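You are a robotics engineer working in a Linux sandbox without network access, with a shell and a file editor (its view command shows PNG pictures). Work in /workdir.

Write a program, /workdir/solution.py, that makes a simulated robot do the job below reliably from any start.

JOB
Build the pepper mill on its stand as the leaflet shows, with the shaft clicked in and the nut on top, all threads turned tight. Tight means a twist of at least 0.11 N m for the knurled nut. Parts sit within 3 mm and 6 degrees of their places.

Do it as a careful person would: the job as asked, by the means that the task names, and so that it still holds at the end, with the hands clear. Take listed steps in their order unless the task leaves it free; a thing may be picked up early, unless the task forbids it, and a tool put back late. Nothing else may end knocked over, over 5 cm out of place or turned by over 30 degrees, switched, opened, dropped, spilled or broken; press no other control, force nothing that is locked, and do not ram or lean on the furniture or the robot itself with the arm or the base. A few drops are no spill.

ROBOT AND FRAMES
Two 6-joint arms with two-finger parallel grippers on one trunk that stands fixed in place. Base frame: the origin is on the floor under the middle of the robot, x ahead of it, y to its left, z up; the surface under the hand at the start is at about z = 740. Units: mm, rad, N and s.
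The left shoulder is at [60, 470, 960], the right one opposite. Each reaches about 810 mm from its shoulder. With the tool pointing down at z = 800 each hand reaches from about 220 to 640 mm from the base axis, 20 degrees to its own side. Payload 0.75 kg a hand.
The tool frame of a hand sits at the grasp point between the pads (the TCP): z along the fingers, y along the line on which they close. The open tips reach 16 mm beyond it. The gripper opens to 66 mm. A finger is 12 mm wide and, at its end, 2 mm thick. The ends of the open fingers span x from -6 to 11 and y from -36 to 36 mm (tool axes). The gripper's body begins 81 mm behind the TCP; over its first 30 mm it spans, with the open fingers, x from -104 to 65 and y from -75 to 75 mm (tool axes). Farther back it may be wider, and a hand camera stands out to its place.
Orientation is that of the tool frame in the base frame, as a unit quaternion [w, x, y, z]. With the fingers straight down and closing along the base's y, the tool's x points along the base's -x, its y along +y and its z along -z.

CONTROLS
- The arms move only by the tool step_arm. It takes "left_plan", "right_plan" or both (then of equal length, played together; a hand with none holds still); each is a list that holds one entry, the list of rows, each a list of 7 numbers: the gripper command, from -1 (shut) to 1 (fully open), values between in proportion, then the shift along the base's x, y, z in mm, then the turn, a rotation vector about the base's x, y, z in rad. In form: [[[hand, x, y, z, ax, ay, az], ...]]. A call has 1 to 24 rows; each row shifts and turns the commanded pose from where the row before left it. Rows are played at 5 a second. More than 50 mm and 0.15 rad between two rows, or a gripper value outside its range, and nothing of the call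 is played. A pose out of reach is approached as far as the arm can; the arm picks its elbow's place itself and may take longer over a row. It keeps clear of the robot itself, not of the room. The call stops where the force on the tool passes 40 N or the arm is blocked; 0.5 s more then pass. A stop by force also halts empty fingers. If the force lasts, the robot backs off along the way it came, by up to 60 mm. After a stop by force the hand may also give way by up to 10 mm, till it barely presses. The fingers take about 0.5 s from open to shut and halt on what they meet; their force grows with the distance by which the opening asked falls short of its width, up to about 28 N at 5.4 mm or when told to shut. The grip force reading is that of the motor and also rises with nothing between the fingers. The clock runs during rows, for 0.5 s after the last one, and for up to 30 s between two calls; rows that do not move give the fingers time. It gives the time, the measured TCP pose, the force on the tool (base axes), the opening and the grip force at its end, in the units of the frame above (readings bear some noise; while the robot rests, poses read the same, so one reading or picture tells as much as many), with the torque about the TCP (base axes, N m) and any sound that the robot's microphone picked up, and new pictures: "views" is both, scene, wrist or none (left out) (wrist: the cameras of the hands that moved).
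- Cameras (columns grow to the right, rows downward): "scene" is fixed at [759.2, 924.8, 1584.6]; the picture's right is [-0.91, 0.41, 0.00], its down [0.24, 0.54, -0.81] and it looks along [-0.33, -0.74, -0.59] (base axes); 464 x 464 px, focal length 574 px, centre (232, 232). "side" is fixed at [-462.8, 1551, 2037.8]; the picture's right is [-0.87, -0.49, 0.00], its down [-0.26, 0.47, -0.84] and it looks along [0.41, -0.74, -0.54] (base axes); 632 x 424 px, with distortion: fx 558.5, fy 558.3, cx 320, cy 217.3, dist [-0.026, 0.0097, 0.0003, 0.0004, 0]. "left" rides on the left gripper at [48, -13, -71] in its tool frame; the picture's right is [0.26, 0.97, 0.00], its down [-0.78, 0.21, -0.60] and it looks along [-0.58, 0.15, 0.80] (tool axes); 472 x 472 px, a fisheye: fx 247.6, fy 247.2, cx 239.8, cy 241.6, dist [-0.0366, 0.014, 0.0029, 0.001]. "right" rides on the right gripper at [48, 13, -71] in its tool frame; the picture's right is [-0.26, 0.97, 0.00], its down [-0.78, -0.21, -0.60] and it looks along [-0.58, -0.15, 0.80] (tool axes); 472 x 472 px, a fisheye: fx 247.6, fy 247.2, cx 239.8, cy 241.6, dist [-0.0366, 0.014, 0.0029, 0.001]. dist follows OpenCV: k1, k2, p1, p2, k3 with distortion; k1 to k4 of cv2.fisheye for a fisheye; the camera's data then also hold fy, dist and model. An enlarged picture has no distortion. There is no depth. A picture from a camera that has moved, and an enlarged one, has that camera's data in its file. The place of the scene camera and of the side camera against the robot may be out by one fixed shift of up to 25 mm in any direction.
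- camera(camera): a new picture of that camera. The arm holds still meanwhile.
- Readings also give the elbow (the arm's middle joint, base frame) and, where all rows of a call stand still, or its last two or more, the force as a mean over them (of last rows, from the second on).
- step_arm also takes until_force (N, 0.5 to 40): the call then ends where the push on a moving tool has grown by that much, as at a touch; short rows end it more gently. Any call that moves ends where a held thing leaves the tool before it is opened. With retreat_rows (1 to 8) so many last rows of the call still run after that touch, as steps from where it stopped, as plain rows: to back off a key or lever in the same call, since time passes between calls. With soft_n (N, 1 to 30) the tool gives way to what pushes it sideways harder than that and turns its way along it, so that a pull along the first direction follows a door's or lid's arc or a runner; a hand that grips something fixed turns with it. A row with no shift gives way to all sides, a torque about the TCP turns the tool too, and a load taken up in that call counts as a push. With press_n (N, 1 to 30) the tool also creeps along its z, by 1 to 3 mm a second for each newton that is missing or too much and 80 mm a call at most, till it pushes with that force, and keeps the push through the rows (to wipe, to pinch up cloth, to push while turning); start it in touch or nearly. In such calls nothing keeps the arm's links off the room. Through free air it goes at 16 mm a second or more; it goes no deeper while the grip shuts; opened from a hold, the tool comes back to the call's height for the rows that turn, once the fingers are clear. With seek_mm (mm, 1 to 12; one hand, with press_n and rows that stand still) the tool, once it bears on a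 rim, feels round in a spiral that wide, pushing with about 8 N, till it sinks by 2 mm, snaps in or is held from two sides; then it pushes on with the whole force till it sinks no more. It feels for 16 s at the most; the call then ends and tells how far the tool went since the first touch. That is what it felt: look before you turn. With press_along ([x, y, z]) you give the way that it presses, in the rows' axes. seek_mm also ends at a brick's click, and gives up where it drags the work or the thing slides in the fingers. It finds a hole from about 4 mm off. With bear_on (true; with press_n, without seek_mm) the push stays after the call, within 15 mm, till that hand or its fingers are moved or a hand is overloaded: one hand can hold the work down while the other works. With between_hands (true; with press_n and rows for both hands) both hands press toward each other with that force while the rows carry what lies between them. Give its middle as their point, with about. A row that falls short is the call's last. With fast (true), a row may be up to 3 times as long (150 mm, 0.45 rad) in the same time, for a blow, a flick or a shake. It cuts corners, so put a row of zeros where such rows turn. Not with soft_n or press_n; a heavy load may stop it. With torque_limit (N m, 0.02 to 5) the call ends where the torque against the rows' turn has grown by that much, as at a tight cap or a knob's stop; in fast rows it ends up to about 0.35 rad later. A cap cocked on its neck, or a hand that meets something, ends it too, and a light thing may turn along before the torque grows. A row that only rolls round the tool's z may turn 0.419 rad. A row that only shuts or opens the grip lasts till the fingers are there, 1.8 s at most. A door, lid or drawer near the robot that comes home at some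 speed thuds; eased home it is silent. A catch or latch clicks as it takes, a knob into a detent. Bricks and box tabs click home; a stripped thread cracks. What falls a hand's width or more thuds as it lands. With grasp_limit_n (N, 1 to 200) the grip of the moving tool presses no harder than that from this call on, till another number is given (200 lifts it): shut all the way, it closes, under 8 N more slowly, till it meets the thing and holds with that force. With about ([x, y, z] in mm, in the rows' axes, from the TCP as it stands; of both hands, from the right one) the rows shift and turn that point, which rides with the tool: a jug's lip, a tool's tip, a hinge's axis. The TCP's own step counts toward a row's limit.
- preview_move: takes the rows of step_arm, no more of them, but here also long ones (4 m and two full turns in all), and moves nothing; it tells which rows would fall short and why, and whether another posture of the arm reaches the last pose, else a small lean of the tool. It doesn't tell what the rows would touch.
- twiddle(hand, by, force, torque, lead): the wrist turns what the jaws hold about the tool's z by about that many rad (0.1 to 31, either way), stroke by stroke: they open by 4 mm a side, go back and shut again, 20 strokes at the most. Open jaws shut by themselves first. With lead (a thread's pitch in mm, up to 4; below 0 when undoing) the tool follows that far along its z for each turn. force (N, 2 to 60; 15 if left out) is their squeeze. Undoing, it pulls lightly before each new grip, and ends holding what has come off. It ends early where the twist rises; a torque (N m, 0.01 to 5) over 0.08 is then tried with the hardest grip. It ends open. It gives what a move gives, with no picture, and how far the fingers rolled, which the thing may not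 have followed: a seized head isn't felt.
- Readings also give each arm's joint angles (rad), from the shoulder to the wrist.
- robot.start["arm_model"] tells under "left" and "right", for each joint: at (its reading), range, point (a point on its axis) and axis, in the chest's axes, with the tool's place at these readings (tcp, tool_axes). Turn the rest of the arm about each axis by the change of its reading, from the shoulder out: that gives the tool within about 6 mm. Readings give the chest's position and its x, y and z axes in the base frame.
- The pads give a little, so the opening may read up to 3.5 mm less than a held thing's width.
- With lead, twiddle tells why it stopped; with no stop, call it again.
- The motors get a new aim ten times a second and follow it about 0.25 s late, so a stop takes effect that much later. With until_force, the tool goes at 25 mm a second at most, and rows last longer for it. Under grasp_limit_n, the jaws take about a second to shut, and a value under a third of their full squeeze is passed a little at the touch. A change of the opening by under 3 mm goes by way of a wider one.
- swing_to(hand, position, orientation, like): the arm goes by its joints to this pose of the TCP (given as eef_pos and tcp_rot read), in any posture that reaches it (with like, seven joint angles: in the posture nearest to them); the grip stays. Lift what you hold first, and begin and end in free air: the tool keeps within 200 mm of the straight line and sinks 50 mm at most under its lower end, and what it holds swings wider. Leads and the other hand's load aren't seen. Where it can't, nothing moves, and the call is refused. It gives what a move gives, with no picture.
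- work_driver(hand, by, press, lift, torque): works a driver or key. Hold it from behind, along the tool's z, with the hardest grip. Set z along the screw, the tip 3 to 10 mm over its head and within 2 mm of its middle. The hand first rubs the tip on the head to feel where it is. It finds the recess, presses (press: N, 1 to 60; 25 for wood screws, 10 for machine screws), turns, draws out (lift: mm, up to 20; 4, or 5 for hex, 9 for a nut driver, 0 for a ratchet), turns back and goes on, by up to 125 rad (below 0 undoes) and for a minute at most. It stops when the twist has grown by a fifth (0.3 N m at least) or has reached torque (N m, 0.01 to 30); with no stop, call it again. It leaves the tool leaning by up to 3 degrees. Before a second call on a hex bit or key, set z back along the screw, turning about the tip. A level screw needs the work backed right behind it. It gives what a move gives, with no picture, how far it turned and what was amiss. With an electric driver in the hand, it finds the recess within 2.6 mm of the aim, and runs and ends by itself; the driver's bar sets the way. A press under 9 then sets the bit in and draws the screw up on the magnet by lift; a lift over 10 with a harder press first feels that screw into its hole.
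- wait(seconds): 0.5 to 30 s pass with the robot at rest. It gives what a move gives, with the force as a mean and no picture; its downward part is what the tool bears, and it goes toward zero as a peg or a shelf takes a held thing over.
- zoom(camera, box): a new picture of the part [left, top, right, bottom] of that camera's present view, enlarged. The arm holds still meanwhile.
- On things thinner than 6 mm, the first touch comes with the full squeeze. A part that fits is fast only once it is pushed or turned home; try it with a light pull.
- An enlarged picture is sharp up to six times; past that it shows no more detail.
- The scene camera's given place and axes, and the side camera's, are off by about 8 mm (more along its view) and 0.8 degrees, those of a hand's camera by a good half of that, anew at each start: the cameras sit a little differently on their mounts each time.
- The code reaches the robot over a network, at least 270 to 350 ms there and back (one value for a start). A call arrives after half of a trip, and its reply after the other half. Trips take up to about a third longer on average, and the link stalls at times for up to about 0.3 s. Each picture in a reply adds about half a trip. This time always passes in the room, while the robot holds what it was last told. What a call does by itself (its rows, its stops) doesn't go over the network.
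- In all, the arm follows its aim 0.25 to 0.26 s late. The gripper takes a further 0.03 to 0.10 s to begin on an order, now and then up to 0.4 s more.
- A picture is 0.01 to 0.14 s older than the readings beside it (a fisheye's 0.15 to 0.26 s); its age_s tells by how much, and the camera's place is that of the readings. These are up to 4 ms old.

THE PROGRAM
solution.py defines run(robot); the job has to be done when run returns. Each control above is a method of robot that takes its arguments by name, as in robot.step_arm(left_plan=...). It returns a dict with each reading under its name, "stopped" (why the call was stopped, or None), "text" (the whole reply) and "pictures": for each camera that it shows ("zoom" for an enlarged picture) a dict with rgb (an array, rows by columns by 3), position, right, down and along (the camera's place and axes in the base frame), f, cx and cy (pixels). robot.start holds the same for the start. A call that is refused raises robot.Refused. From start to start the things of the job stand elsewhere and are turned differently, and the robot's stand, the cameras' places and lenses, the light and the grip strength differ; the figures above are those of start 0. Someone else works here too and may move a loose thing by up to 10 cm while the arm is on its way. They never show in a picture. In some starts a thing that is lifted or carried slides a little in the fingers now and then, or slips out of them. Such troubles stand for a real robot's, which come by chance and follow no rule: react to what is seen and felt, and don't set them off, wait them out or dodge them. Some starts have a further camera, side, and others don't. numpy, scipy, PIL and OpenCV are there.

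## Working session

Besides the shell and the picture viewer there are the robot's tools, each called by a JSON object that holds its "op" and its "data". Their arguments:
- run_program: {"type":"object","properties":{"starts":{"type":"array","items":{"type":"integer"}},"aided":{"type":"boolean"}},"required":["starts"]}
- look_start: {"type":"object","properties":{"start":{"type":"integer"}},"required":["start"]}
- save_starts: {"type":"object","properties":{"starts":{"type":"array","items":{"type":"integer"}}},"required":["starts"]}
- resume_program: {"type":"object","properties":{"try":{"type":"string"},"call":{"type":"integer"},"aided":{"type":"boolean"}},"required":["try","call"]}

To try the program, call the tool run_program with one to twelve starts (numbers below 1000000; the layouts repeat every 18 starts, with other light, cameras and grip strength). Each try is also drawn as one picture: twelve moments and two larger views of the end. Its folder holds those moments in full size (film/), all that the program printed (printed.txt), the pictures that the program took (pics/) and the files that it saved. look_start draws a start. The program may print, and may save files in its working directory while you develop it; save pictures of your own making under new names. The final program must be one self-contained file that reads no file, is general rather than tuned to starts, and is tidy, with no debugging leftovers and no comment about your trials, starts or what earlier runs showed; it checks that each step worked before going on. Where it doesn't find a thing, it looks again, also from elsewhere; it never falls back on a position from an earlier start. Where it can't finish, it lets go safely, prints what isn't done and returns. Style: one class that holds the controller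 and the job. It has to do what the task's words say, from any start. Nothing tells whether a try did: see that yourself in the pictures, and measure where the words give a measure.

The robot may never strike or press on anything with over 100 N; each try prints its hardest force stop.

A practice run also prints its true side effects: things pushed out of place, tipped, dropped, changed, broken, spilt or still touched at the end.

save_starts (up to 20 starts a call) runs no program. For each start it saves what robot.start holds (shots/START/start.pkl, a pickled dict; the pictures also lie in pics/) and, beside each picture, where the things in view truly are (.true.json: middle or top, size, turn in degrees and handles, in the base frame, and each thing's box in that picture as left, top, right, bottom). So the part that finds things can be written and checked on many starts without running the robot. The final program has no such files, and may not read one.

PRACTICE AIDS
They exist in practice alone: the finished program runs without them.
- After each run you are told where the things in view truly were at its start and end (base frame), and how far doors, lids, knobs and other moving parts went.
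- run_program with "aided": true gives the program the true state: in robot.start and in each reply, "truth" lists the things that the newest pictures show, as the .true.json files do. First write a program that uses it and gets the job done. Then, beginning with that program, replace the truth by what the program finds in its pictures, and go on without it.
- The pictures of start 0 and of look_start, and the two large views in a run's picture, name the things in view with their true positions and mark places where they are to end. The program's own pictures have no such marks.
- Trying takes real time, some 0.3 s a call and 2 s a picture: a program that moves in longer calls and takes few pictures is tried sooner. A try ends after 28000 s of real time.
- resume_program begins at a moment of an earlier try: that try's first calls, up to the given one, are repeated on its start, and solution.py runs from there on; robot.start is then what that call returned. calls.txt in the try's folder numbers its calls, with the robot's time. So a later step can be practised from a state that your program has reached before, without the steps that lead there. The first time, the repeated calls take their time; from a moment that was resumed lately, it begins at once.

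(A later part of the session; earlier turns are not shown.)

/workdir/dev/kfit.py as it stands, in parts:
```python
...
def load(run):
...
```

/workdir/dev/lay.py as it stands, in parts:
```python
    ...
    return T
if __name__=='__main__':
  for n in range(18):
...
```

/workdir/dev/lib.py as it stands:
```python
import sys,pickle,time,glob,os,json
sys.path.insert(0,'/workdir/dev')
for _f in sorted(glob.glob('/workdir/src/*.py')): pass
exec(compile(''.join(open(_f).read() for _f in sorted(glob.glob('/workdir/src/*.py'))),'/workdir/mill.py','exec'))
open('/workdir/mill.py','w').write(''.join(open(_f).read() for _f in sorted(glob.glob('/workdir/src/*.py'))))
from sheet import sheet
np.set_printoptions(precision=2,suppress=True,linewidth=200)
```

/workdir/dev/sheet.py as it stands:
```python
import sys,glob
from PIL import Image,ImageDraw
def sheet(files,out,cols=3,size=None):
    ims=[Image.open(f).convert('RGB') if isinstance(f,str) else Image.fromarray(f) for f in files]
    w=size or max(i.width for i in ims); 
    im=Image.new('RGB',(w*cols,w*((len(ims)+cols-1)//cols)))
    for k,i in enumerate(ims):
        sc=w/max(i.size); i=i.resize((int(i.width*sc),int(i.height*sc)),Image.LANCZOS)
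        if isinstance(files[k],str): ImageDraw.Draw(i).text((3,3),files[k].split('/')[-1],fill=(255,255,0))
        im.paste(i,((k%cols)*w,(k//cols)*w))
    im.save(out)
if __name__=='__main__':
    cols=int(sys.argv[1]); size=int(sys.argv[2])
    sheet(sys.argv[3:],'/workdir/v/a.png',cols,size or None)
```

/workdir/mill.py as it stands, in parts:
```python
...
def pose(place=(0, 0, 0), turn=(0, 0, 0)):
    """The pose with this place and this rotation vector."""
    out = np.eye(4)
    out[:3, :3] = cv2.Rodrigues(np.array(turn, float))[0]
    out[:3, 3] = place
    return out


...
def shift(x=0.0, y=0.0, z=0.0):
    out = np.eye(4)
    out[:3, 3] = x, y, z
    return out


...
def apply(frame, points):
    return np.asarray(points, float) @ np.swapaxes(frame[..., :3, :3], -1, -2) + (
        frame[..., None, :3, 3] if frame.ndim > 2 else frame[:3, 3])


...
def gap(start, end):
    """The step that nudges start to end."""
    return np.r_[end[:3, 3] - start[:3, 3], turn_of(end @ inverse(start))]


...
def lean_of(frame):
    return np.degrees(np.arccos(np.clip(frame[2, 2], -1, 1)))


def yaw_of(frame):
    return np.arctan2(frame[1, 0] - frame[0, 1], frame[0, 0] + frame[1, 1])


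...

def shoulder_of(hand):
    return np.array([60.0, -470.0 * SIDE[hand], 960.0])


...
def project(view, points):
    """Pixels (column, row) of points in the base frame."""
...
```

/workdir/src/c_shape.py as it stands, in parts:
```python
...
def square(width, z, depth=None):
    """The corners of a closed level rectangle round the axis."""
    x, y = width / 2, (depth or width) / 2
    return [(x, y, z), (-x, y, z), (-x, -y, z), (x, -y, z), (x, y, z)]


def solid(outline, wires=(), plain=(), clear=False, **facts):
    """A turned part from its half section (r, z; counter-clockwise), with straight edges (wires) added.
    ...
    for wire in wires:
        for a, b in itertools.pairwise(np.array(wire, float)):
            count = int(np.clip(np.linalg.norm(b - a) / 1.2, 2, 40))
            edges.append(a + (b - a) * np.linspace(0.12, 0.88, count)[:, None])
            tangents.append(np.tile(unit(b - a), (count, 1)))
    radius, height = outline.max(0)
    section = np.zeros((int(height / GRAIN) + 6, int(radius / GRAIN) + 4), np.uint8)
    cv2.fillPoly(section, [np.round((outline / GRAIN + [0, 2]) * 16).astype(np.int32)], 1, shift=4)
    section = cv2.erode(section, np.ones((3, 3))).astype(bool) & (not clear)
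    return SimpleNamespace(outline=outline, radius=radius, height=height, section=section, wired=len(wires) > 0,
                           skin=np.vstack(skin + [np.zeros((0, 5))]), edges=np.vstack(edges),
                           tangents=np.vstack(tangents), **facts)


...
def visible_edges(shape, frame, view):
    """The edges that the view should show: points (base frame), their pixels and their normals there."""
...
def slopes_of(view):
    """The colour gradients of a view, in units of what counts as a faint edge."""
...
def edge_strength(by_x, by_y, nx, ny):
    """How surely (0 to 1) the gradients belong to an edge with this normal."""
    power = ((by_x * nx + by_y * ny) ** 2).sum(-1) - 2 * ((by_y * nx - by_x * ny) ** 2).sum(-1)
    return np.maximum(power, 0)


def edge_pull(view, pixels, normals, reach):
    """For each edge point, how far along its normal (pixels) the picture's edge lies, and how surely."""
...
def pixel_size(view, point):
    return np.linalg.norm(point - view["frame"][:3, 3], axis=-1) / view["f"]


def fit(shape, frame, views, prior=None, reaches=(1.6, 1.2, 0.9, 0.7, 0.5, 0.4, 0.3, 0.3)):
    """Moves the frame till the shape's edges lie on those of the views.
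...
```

View /workdir/v/a.png

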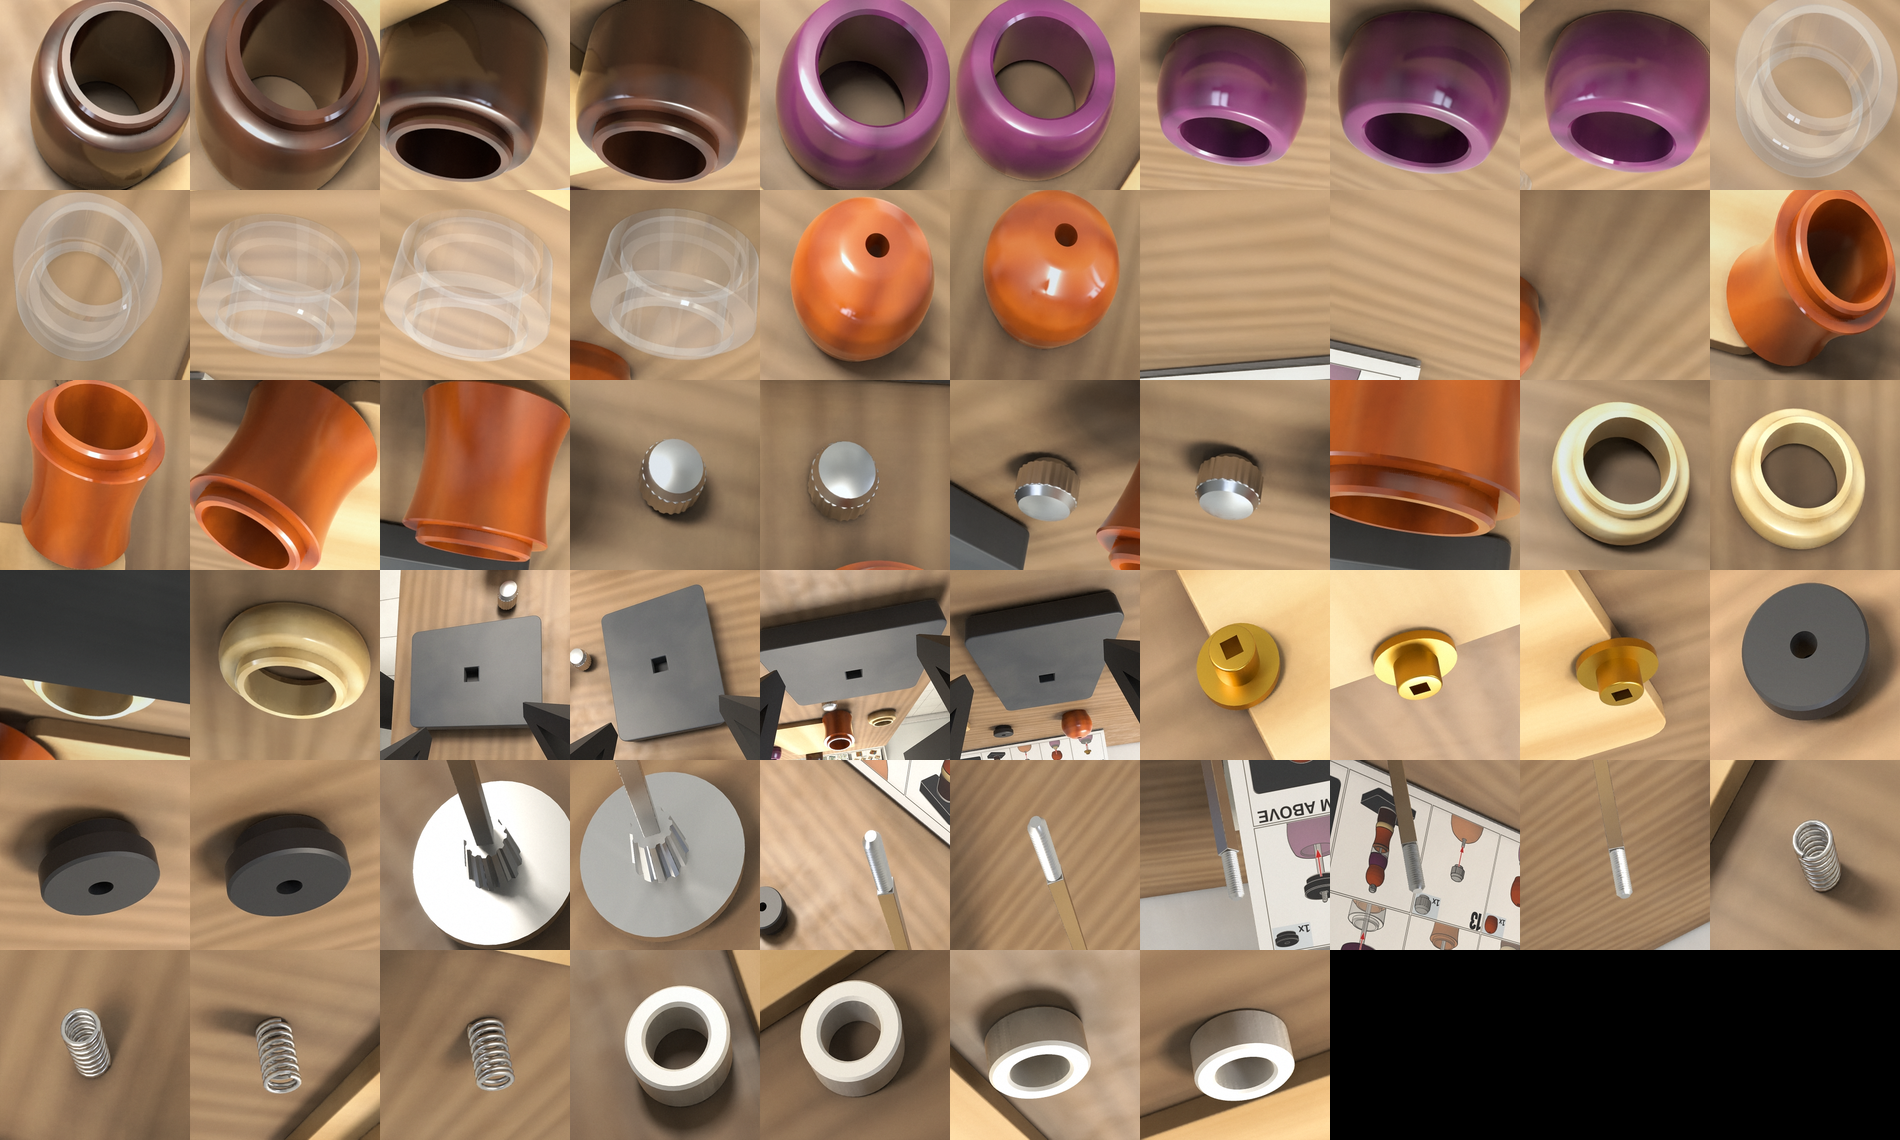

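```bash
cd /workdir; cat >> src/c_shape.py <<'E'
def edge_maps(view):
    """For eight directions of the normal, how near each pixel lies to such an edge."""
    if "maps" not in view:
        maps = []
        for angle in np.arange(8, dtype=np.float32) * np.float32(np.pi / 8):
            power = edge_strength(*slopes_of(view), np.cos(angle), np.sin(angle))
            strength = power / (2 + power)
            maps.append(strength - 0.8 * cv2.GaussianBlur(strength, (0, 0), 6))
        view["maps"] = np.array(maps)
    return view["maps"]


def sweep(shape, frame, views, shifts):
    """How well the views bear out the shape's edges at each of these shifts of the frame."""
    total, count = np.zeros(len(shifts)), 0
    middle = apply(frame, [0, 0, shape.height / 2 if shape.height < 100 else 20])
    for view in views:
        _, pixels, normals = visible_edges(shape, frame, view)
        maps, every = edge_maps(view), len(pixels) // 110 + 1
        pixels, normals = pixels[::every], normals[::every]
        moved = np.rint(project(view, middle + shifts) - project(view, middle)).astype(np.int32)
        pixels = np.rint(pixels).astype(np.int32)
        layer = np.rint(np.arctan2(normals[:, 1], normals[:, 0]) * 8 / np.pi).astype(np.int32) % 8
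        rows, columns = maps.shape[1:]
        start = (layer * rows + pixels[:, 1]) * columns + pixels[:, 0]
        total += maps.take(start[:, None] + (moved[:, 1] * columns + moved[:, 0]), mode="clip").sum(0)
        count += len(pixels)
    return total / (count + 30)


E
cat > dev/prof.py <<'E'
import sys; sys.path.insert(0,'/workdir/dev')
from lib import *
def draw(v,shape,frame,k=1,color=(0,255,0),im=None):
    if im is None: im=cv2.resize((255*(v['rgb']/255.)**.75).astype(np.uint8),None,fx=k,fy=k,interpolation=cv2.INTER_CUBIC)
    P,px,n=visible_edges(shape,frame,v)
    for p in (px+.5)*k-.5: cv2.circle(im,tuple(np.round(p*8).astype(int).tolist()),7,color,-1,cv2.LINE_AA,3)
    return im
G={
'foot':[16.5,0,26.5,0,27.7,6,28,14,27.6,24,26.5,31,24.5,35,22.5,36,20.5,36,20.5,40.2,19.7,41,16.5,41],
'band':[16.5,5,21,5,21,0,25,0,26.8,3,27.5,7,26.8,11,25,14,20.5,14,20.5,18.2,19.7,19,16.5,19],
'waist':[16.5,5,21,5,21,0,26.5,0,24.3,10,23.3,22.5,24.3,35,26.5,45,20.5,45,20.5,49.2,19.7,50,16.5,50],
'window':[16.5,5,21,5,21,0,27,0,27,24,20.5,24,20.5,29,16.5,29],
'shoulder':[16.5,5,21,5,21,0,26.5,0,27.7,5,28,10,27,18,25,25,23,29,21.5,30,16.5,30],
'head':[4,5,14,5,14,0,21,0,25.5,7,27.7,14,28,20,26.3,28,22.5,35,17,41,10,44.7,4,46],
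'bush':[4,0,16.2,0,16.2,9,19.5,9,19.5,15.5,19,16,4,16],
'plate':[3,0,13,0,13,3,6.5,3,6.5,12,3,12],
'nut':[2.5,0,11,0,11,12,9,15.5,5,17.3,0,18,0,10,2.5,10],
'ring':[9,0,15,0,16,1,16,13,15,14,10,14,9,13],
'spring':[4.4,0,6,0,6,22,4.4,22],
}
IDX={'foot':[0,1,2,3],'shoulder':[4,5,6,7,8],'window':[9,10,11,12,13],'head':[14,15],'waist':[19,20,21,22],'nut':[23,24,25,26],'band':[28,29,31],'plate':[36,37,38],'bush':[39,40,41],'spring':[49,50,51,52],'ring':[53,54,55,56]}
def mk(n,o): return solid(o,clear=n=='window',plain=(5,) if n=='plate' else ())
def small(v,k):
    w=dict(v); w.pop('slopes',0); w.pop('maps',0); w['rgb']=cv2.resize(v['rgb'],None,fx=1/k,fy=1/k,interpolation=cv2.INTER_AREA)
    for key in('f','fy','cx','cy'):
        if key in w: w[key]=v[key]/k
    return w
def start(n,sh,views):
    c=np.array(views[0]['truth'][views[0]['name']]['centre']); best=(-1,)
    g=np.arange(-12,12.1,1); S=np.array([(x,y,z) for x in g for y in g for z in(-2,0,2)])
    sv=[small(v,4) for v in views]
    for t,a in [(0,0)]+([(19,a) for a in range(0,360,20)] if n=='waist' else []):
        F=pose(c,np.radians(t)*np.array([np.cos(np.radians(a)),np.sin(np.radians(a)),0]))@shift(z=-sh.height/2)
        s=sweep(sh,F,sv,S)
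        if s.max()>best[0]: best=(s.max(),shift(*S[s.argmax()])@F)
    return best[1],c
if __name__=='__main__':
    V=pickle.load(open('runs/012_start9/log.pkl','rb'))['views']; out=[]; R={}
    for n in sys.argv[1:]:
        views=[V[i] for i in IDX[n]]; o=np.reshape(G[n],(-1,2)).astype(float); sh=mk(n,o)
        F,c=start(n,sh,views); t=time.time(); F,s=fit(sh,F,views); print(n,'%.2f'%s,apply(F,[0,0,sh.height/2])-c,'lean %.1f'%lean_of(F),'%.2fs'%(time.time()-t))
        Fs=[F]*len(views)
        for rnd,reach in enumerate((.6,.4,.3,.25)):
            F0=F
            Fs=[fit(sh,f,[v],lambda p:gap(F0,p)/[.4,.4,.4,.006,.006,1],(.6,.4,.3))[0] for f,v in zip(Fs,views)]
            def score(o):
                sh=mk(n,o); tot=[]
                for f,v in zip(Fs,views):
                    P,px,nn=visible_edges(sh,f,v); tot.append(edge_pull(v,px,nn,reach/pixel_size(v,P.mean(0)))[1])
                return np.concatenate(tot).mean()
            cur=score(o); o0=np.reshape(G[n],(-1,2))
            for col in(0,1):
                for val in np.unique(o0[:,col]):
                    if val==0: continue
                    m=o0[:,col]==val; base=o.copy()
                    for dlt in np.array([-2,-1,-.4,.4,1,2])*reach:
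                        o2=base.copy(); o2[m,col]+=dlt; s=score(o2)
                        if s>cur+.002: cur,o=s,o2
            sh=mk(n,o); F,s=fit(sh,F,views)
        print('  ->%.2f %.2f'%(s,cur),apply(F,[0,0,sh.height/2])-c,'lean %.1f'%lean_of(F),[round(x,1) for x in o.ravel().tolist()]); R[n]=o
        out+=[draw(views[i],sh,Fs[i]) for i in(0,-1)]
    sheet(out,'v/a.png',4,472)
E
time python3 dev/prof.py foot band waist window shoulder head
```

```text
foot 0.42 [ 3.07 -1.02  1.36] lean 1.1 0.12s
  ->0.51 0.78 [ 3.56 -1.19  0.78] lean 0.5 [16.9, 0.0, 27.7, 0.0, 28.5, 5.8, 26.8, 14.0, 28.6, 24.0, 27.7, 31.0, 25.7, 34.4, 22.3, 36.0, 20.4, 36.0, 20.4, 40.2, 19.4, 41.2, 16.9, 41.2]
band 0.40 [ 3.11 -1.36  0.42] lean 1.7 0.10s
  ->0.47 0.77 [ 3.11 -2.09 -0.22] lean 1.5 [16.7, 4.8, 20.2, 4.8, 20.2, 0.0, 26.2, 0.0, 27.4, 2.4, 28.1, 7.0, 27.4, 10.1, 26.2, 13.1, 20.3, 13.1, 20.3, 18.0, 18.5, 19.0, 16.7, 19.0]
waist 0.45 [ 3.74 -2.04  0.98] lean 19.2 0.12s
  ->0.49 0.74 [ 3.57 -1.86  1.14] lean 19.3 [16.7, 5.0, 21.0, 5.0, 21.0, 0.0, 26.6, 0.0, 23.2, 10.1, 22.3, 22.5, 23.2, 35.8, 26.6, 45.0, 20.3, 45.0, 20.3, 49.0, 19.3, 50.0, 16.7, 50.0]
window 0.36 [ 4.14 -1.66  2.28] lean 0.6 0.18s
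  ->0.40 0.51 [ 4.08 -1.5   2.53] lean 0.5 [16.7, 5.0, 20.8, 5.0, 20.8, 0.0, 26.4, 0.0, 26.4, 24.0, 20.3, 24.0, 20.3, 28.8, 16.7, 28.8]
shoulder 0.49 [ 3.82 -1.14  0.85] lean 0.2 0.12s
  ->0.60 0.76 [ 3.97 -1.4   0.77] lean 0.3 [16.6, 5.8, 21.0, 5.8, 21.0, 0.0, 26.7, 0.0, 27.4, 5.8, 28.2, 10.0, 27.6, 18.0, 25.2, 27.0, 23.2, 28.9, 21.3, 29.9, 16.6, 29.9]
head 0.30 [-0.09 -8.04  1.56] lean 1.6 0.04s
  ->0.44 0.43 [-0.43 -8.47  0.89] lean 1.0 [4.1, 5.0, 14.0, 5.0, 14.0, 0.0, 20.4, 0.0, 26.3, 6.8, 27.8, 13.7, 28.4, 20.0, 27.5, 28.8, 22.5, 35.0, 15.8, 41.0, 10.0, 44.7, 4.1, 46.0]
real	0m15.201s
user	0m15.182s
sys	0m0.204s
```

View /workdir/v/a.png

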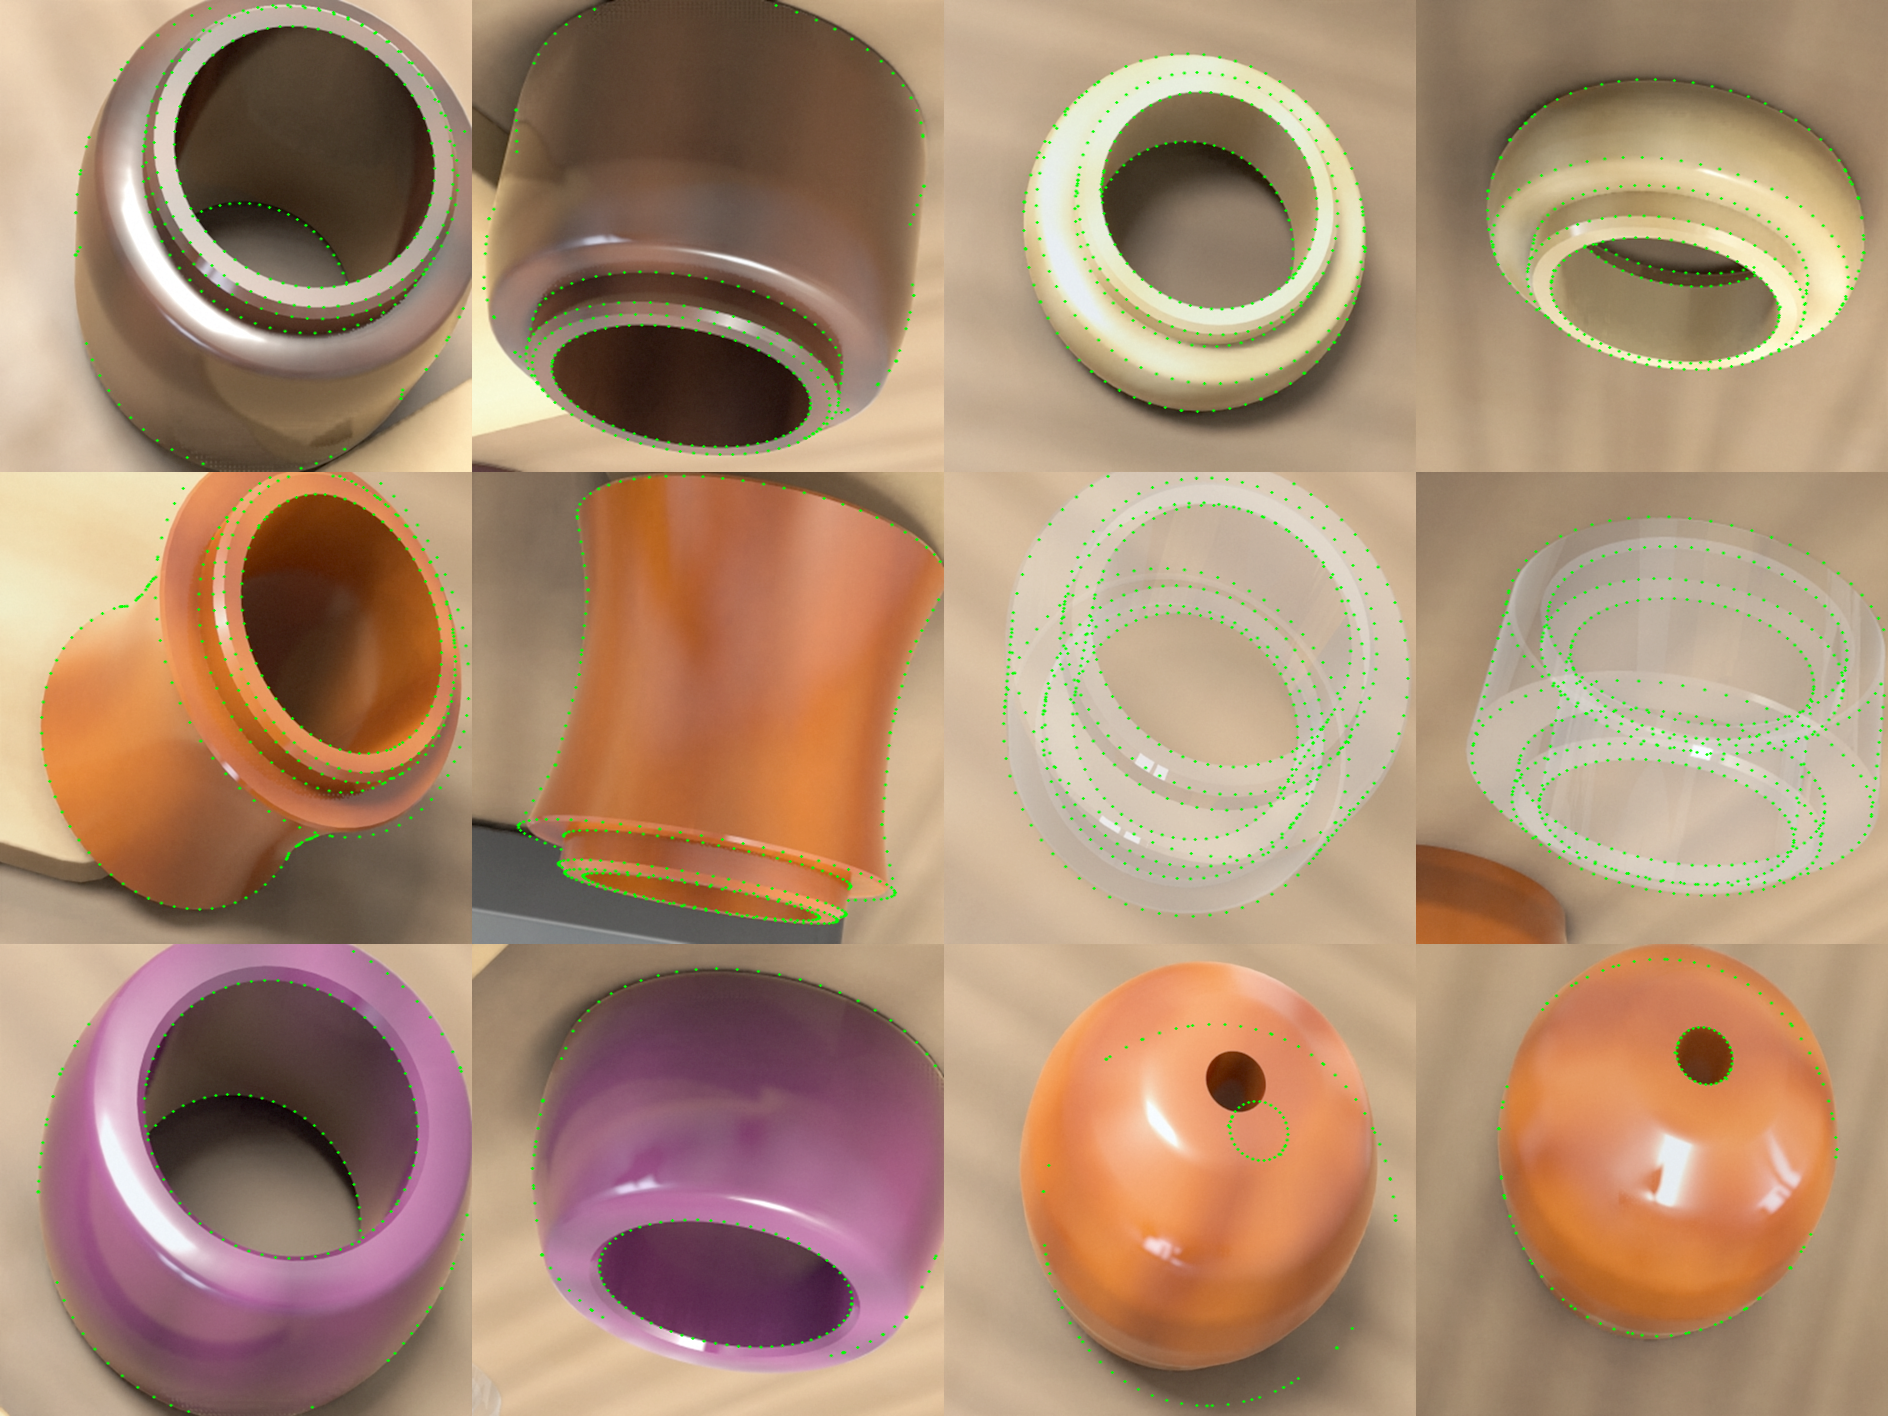

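```bash
cd /workdir; python3 - <<'E'
s=open('dev/prof.py').read()
import re
s=s.replace("'head':[14,15]","'head':[14]")
s=s.replace("'foot':[16.5,0,26.5,0,27.7,6,28,14,27.6,24,26.5,31,24.5,35,22.5,36,20.5,36,20.5,40.2,19.7,41,16.5,41]","'foot':[16.7,0,27.5,0,28,4,28.1,14,28.2,25,27.4,32,25.7,35,23.5,36,20.3,36,20.3,40,19.3,41,16.7,41]")
open('dev/prof.py','w').write(s)
E
time python3 dev/prof.py foot head bush plate nut ring spring
```

```text
foot 0.51 [ 3.31 -0.88  1.65] lean 0.4 0.11s
  ->0.52 0.80 [ 3.55 -1.19  0.96] lean 0.7 [16.7, 0.0, 27.8, 0.0, 28.2, 4.0, 28.3, 14.0, 28.3, 25.0, 27.4, 31.9, 25.7, 34.9, 23.7, 35.9, 20.3, 35.9, 20.3, 40.0, 19.3, 41.0, 16.7, 41.0]
head 0.82 [ 2.01 -2.41  7.16] lean 5.1 0.02s
  ->0.88 0.86 [ 2.04 -2.42  7.11] lean 5.1 [3.9, 5.0, 14.0, 5.0, 14.0, 0.0, 20.1, 0.0, 25.1, 7.0, 27.7, 14.0, 28.0, 19.8, 26.3, 28.0, 22.6, 35.1, 16.2, 41.0, 10.0, 44.7, 3.9, 46.0]
bush 0.53 [ 3.14 -0.69  0.91] lean 1.4 0.06s
  ->0.60 0.84 [ 3.26 -0.66  0.96] lean 0.7 [4.1, 0.0, 15.6, 0.0, 15.6, 8.3, 19.5, 8.3, 19.5, 15.5, 18.8, 16.0, 4.1, 16.0]
plate 0.59 [ 2.97 -1.1   0.83] lean 1.2 0.06s
  ->0.61 0.85 [ 2.9  -1.12  0.95] lean 1.1 [2.8, 0.0, 13.0, 0.0, 13.0, 3.0, 6.9, 3.0, 6.9, 12.0, 2.8, 12.0]
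nut 0.52 [ 3.28 -1.98  2.21] lean 1.3 0.08s
  ->0.58 0.75 [ 3.25 -1.95  2.24] lean 0.4 [2.5, 0.0, 10.9, 0.0, 10.9, 10.7, 9.1, 15.5, 5.0, 17.8, 0.0, 18.0, 0.0, 10.0, 2.5, 10.0]
ring 0.48 [ 3.63 -0.39  0.  ] lean 1.7 0.09s
  ->0.50 0.89 [ 4.01 -0.18  0.09] lean 0.3 [9.5, 0.0, 13.8, 0.0, 16.1, 1.0, 16.1, 13.2, 13.8, 13.8, 10.8, 13.8, 9.5, 13.2]
spring 0.61 [ 4.37 -1.37 -1.91] lean 3.5 0.07s
  ->0.62 0.65 [ 4.48 -1.18 -3.32] lean 5.0 [4.4, 0.0, 5.8, 0.0, 5.8, 22.5, 4.4, 22.5]
real	0m8.215s
user	0m8.276s
sys	0m0.140s
```

View /workdir/v/a.png

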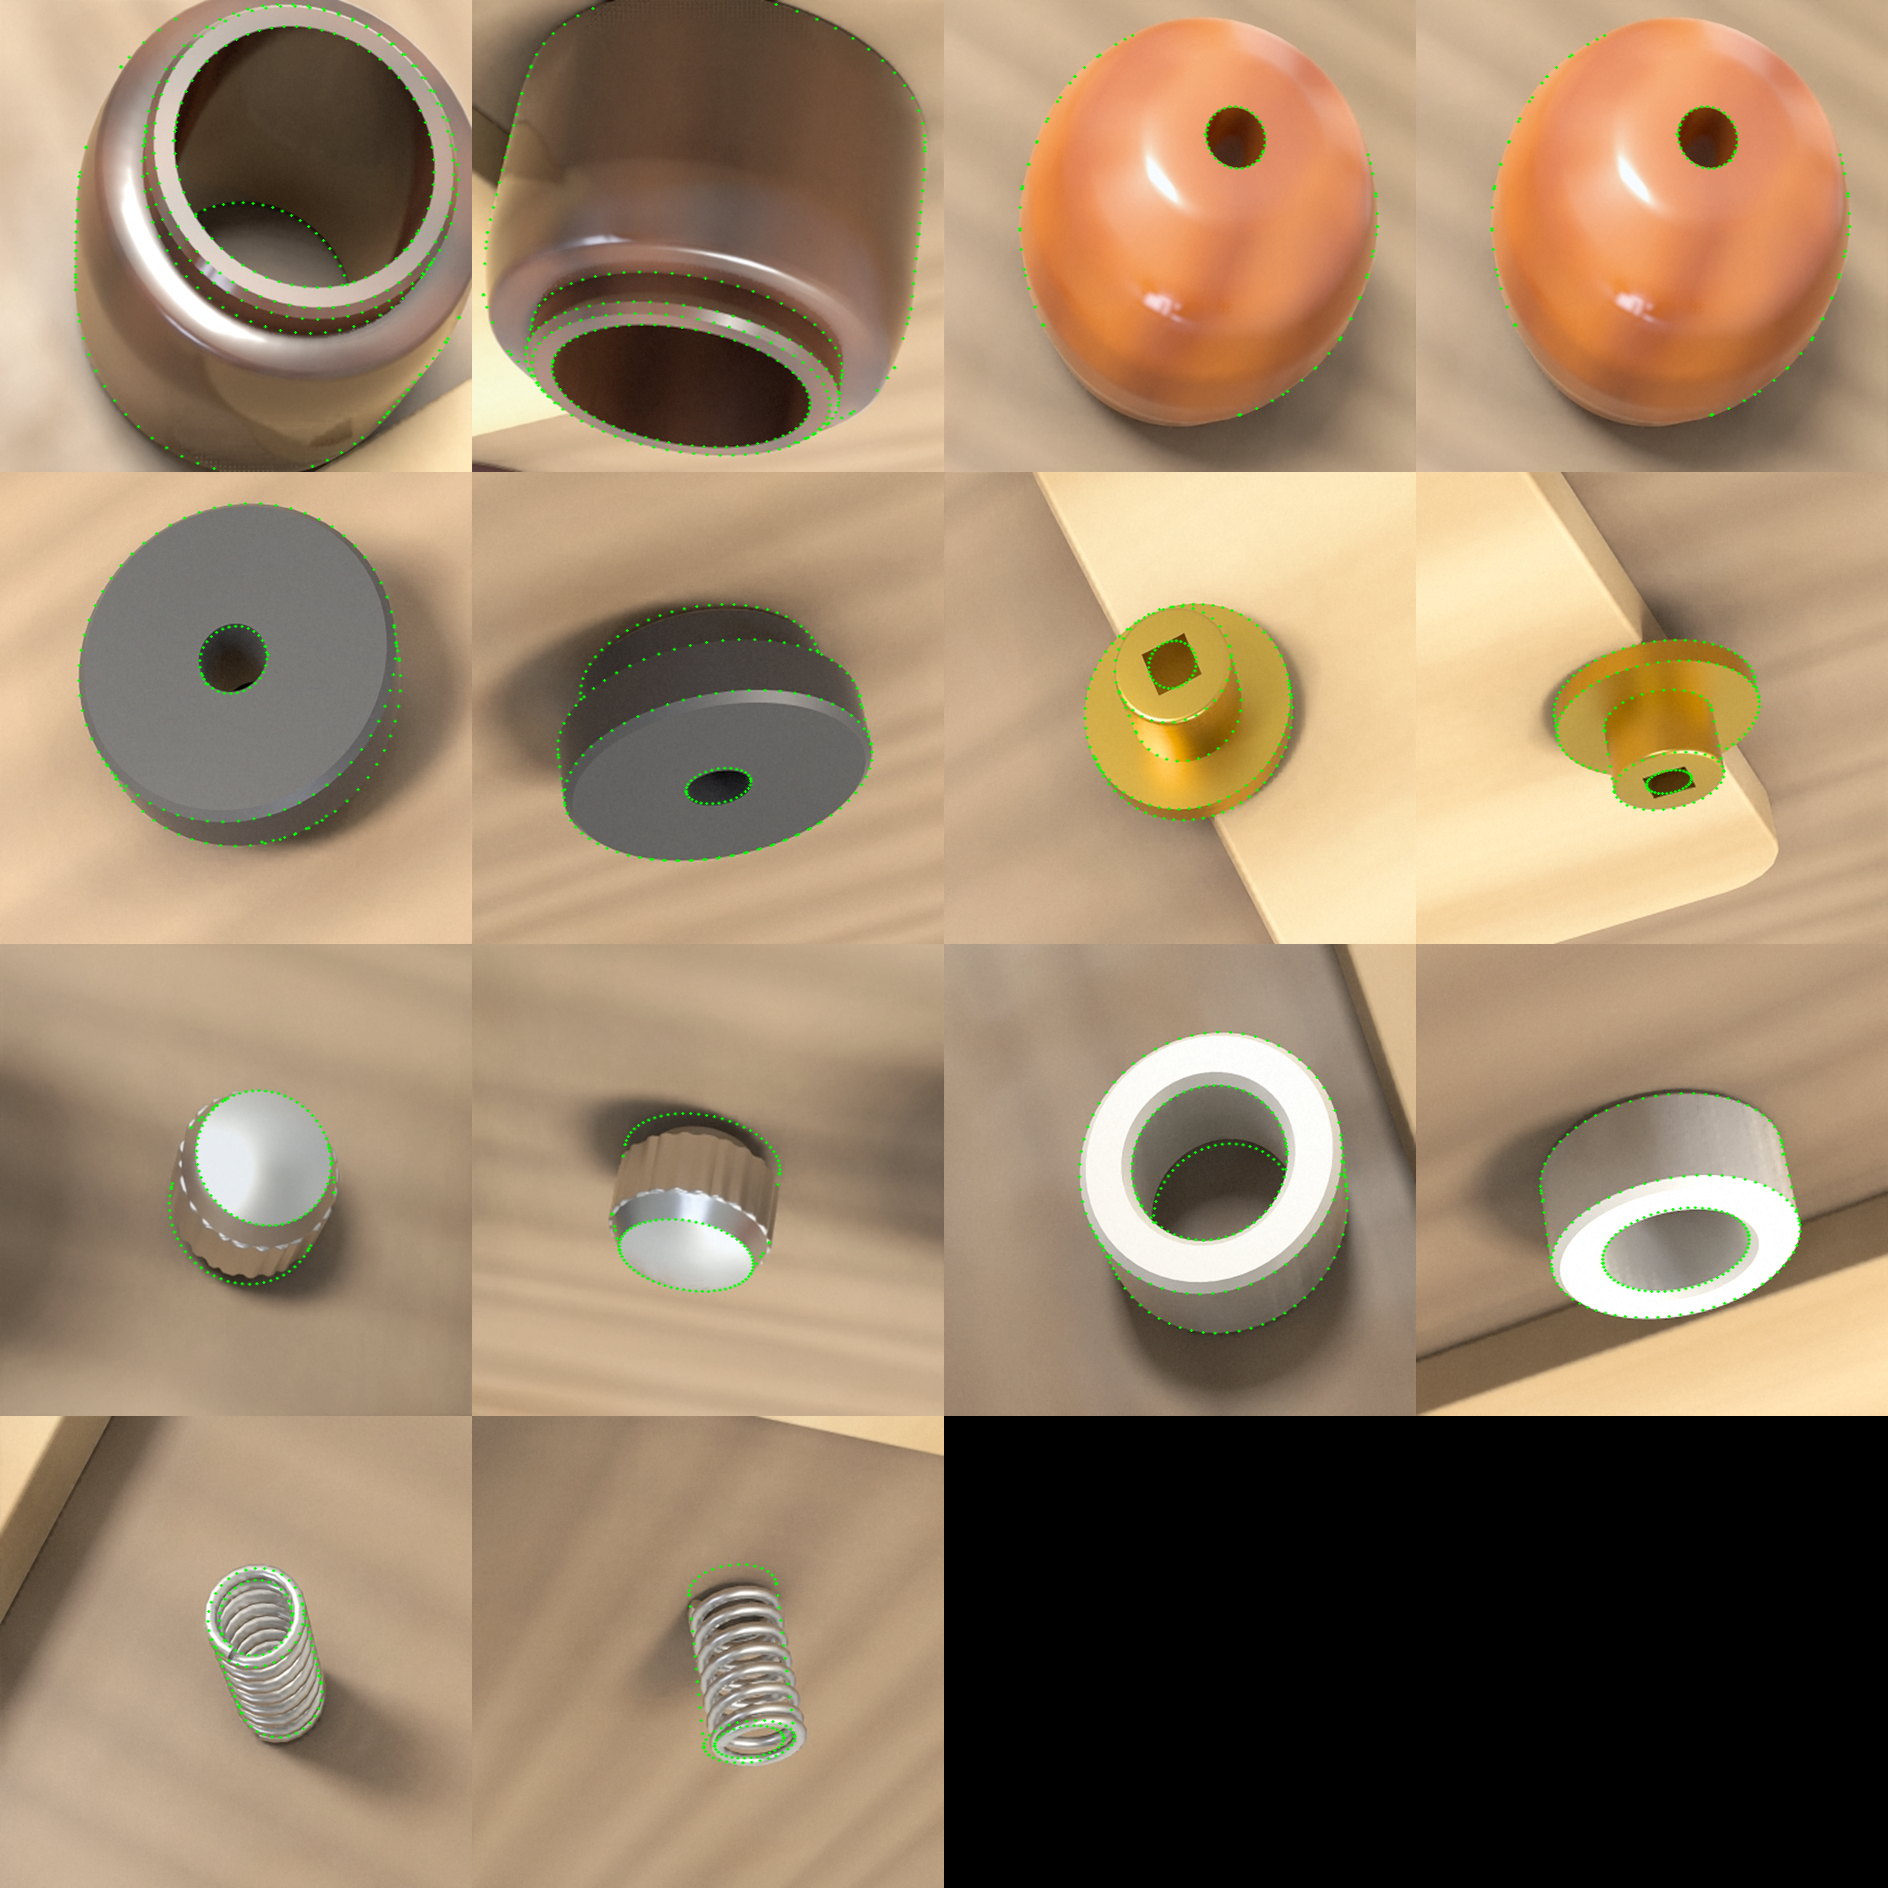

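```bash
cd /workdir; sed -i 's/cv2.erode(section, np.ones((3, 3)))/cv2.erode(section, np.ones((5, 5)))/' src/c_shape.py
cat > dev/prof2.py <<'E'
from prof import *
V=pickle.load(open('runs/012_start9/log.pkl','rb'))['views']; out=[]
def shaft(p):
    zp,zd,rd,rc0,rc1,zc,w,zs,rt,zt=p
    wires=[[(x,y,zc),(x,y,zs)] for x,y,_ in square(w,0)[:4]]+[square(w,zs)]
    return solid([0,0,6,0,6,zp,rd,zp,rd,zd,rc0,zd,rc1,zc,w/2,zc,w/2,zs,rt,zs,rt,zt-.5,rt-.5,zt,0,zt],wires,plain=(0,1,4,6,7,8))
def stand(p):
    a,b,h=p
    return solid([0,0,89,0,89,22,0,22],[square(h,22),square(a,22,b)],plain=(0,1,2),clear=True)
def refine(mk,p,F,views,name):
    p=np.array(p,float); F,s=fit(mk(p),F,views,reaches=(3,2,1.6,1.2,.9,.7,.5,.4,.3)); print(name,s)
    Fs=[F]*len(views)
    for reach in(.8,.6,.4,.3,.2):
        sh=mk(p); F0=F; Fs=[fit(sh,f,[v],lambda q:gap(F0,q)/[.4,.4,.4,.002,.002,.05],(.6,.4,.3))[0] for f,v in zip(Fs,views)]
        def score(p):
            sh=mk(p); tot=[]
            for f,v in zip(Fs,views):
                P,px,nn=visible_edges(sh,f,v); tot.append(edge_pull(v,px,nn,reach/pixel_size(v,P.mean(0)))[1])
            return np.concatenate(tot).mean()
        cur=score(p)
        for k in range(len(p)):
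            base=p.copy()
            for dlt in np.array([-4,-2,-1,-.4,.4,1,2,4])*reach:
                q=base.copy(); q[k]+=dlt; s=score(q)
                if s>cur+.002: cur,p=s,q
        F,s=fit(mk(p),F,views)
    print(name,s,cur,p,F[:3,3],lean_of(F),np.degrees(yaw_of(F)))
    return [draw(v,mk(p),f) for v,f in zip(views,Fs)]
out+=refine(shaft,[15,19,26,9,6.5,33,5.2,205,2.5,220],pose([590.5,-365.5,740.5],[0,0,np.radians(-128)]),[V[i] for i in(42,43,44,45,46,48)],'shaft')
out+=refine(stand,[138,108,13],pose([359.5,-66,741],[0,0,np.radians(-178)]),[V[i] for i in(32,33)],'stand')
sheet(out,'v/a.png',4,472)
E
cd /workdir; PYTHONPATH=dev python3 dev/prof2.py
```

```text
Traceback (most recent call last):
  File "/workdir/dev/prof2.py", line 1, in <module>
    from prof import *
  File "/workdir/dev/prof.py", line 2, in <module>
    from lib import *
  File "/workdir/dev/lib.py", line 4, in <module>
    exec(compile(''.join(open(_f).read() for _f in sorted(glob.glob('/workdir/src/*.py'))),'/workdir/mill.py','exec'))
    ~~~~^^^^^^^^^^^^^^^^^^^^^^^^^^^^^^^^^^^^^^^^^^^^^^^^^^^^^^^^^^^^^^^^^^^^^^^^^^^^^^^^^^^^^^^^^^^^^^^^^^^^^^^^^^^^^^
  File "/workdir/mill.py", line 8, in <module>
    import cv2
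ModuleNotFoundError: No module named 'cv2'
```

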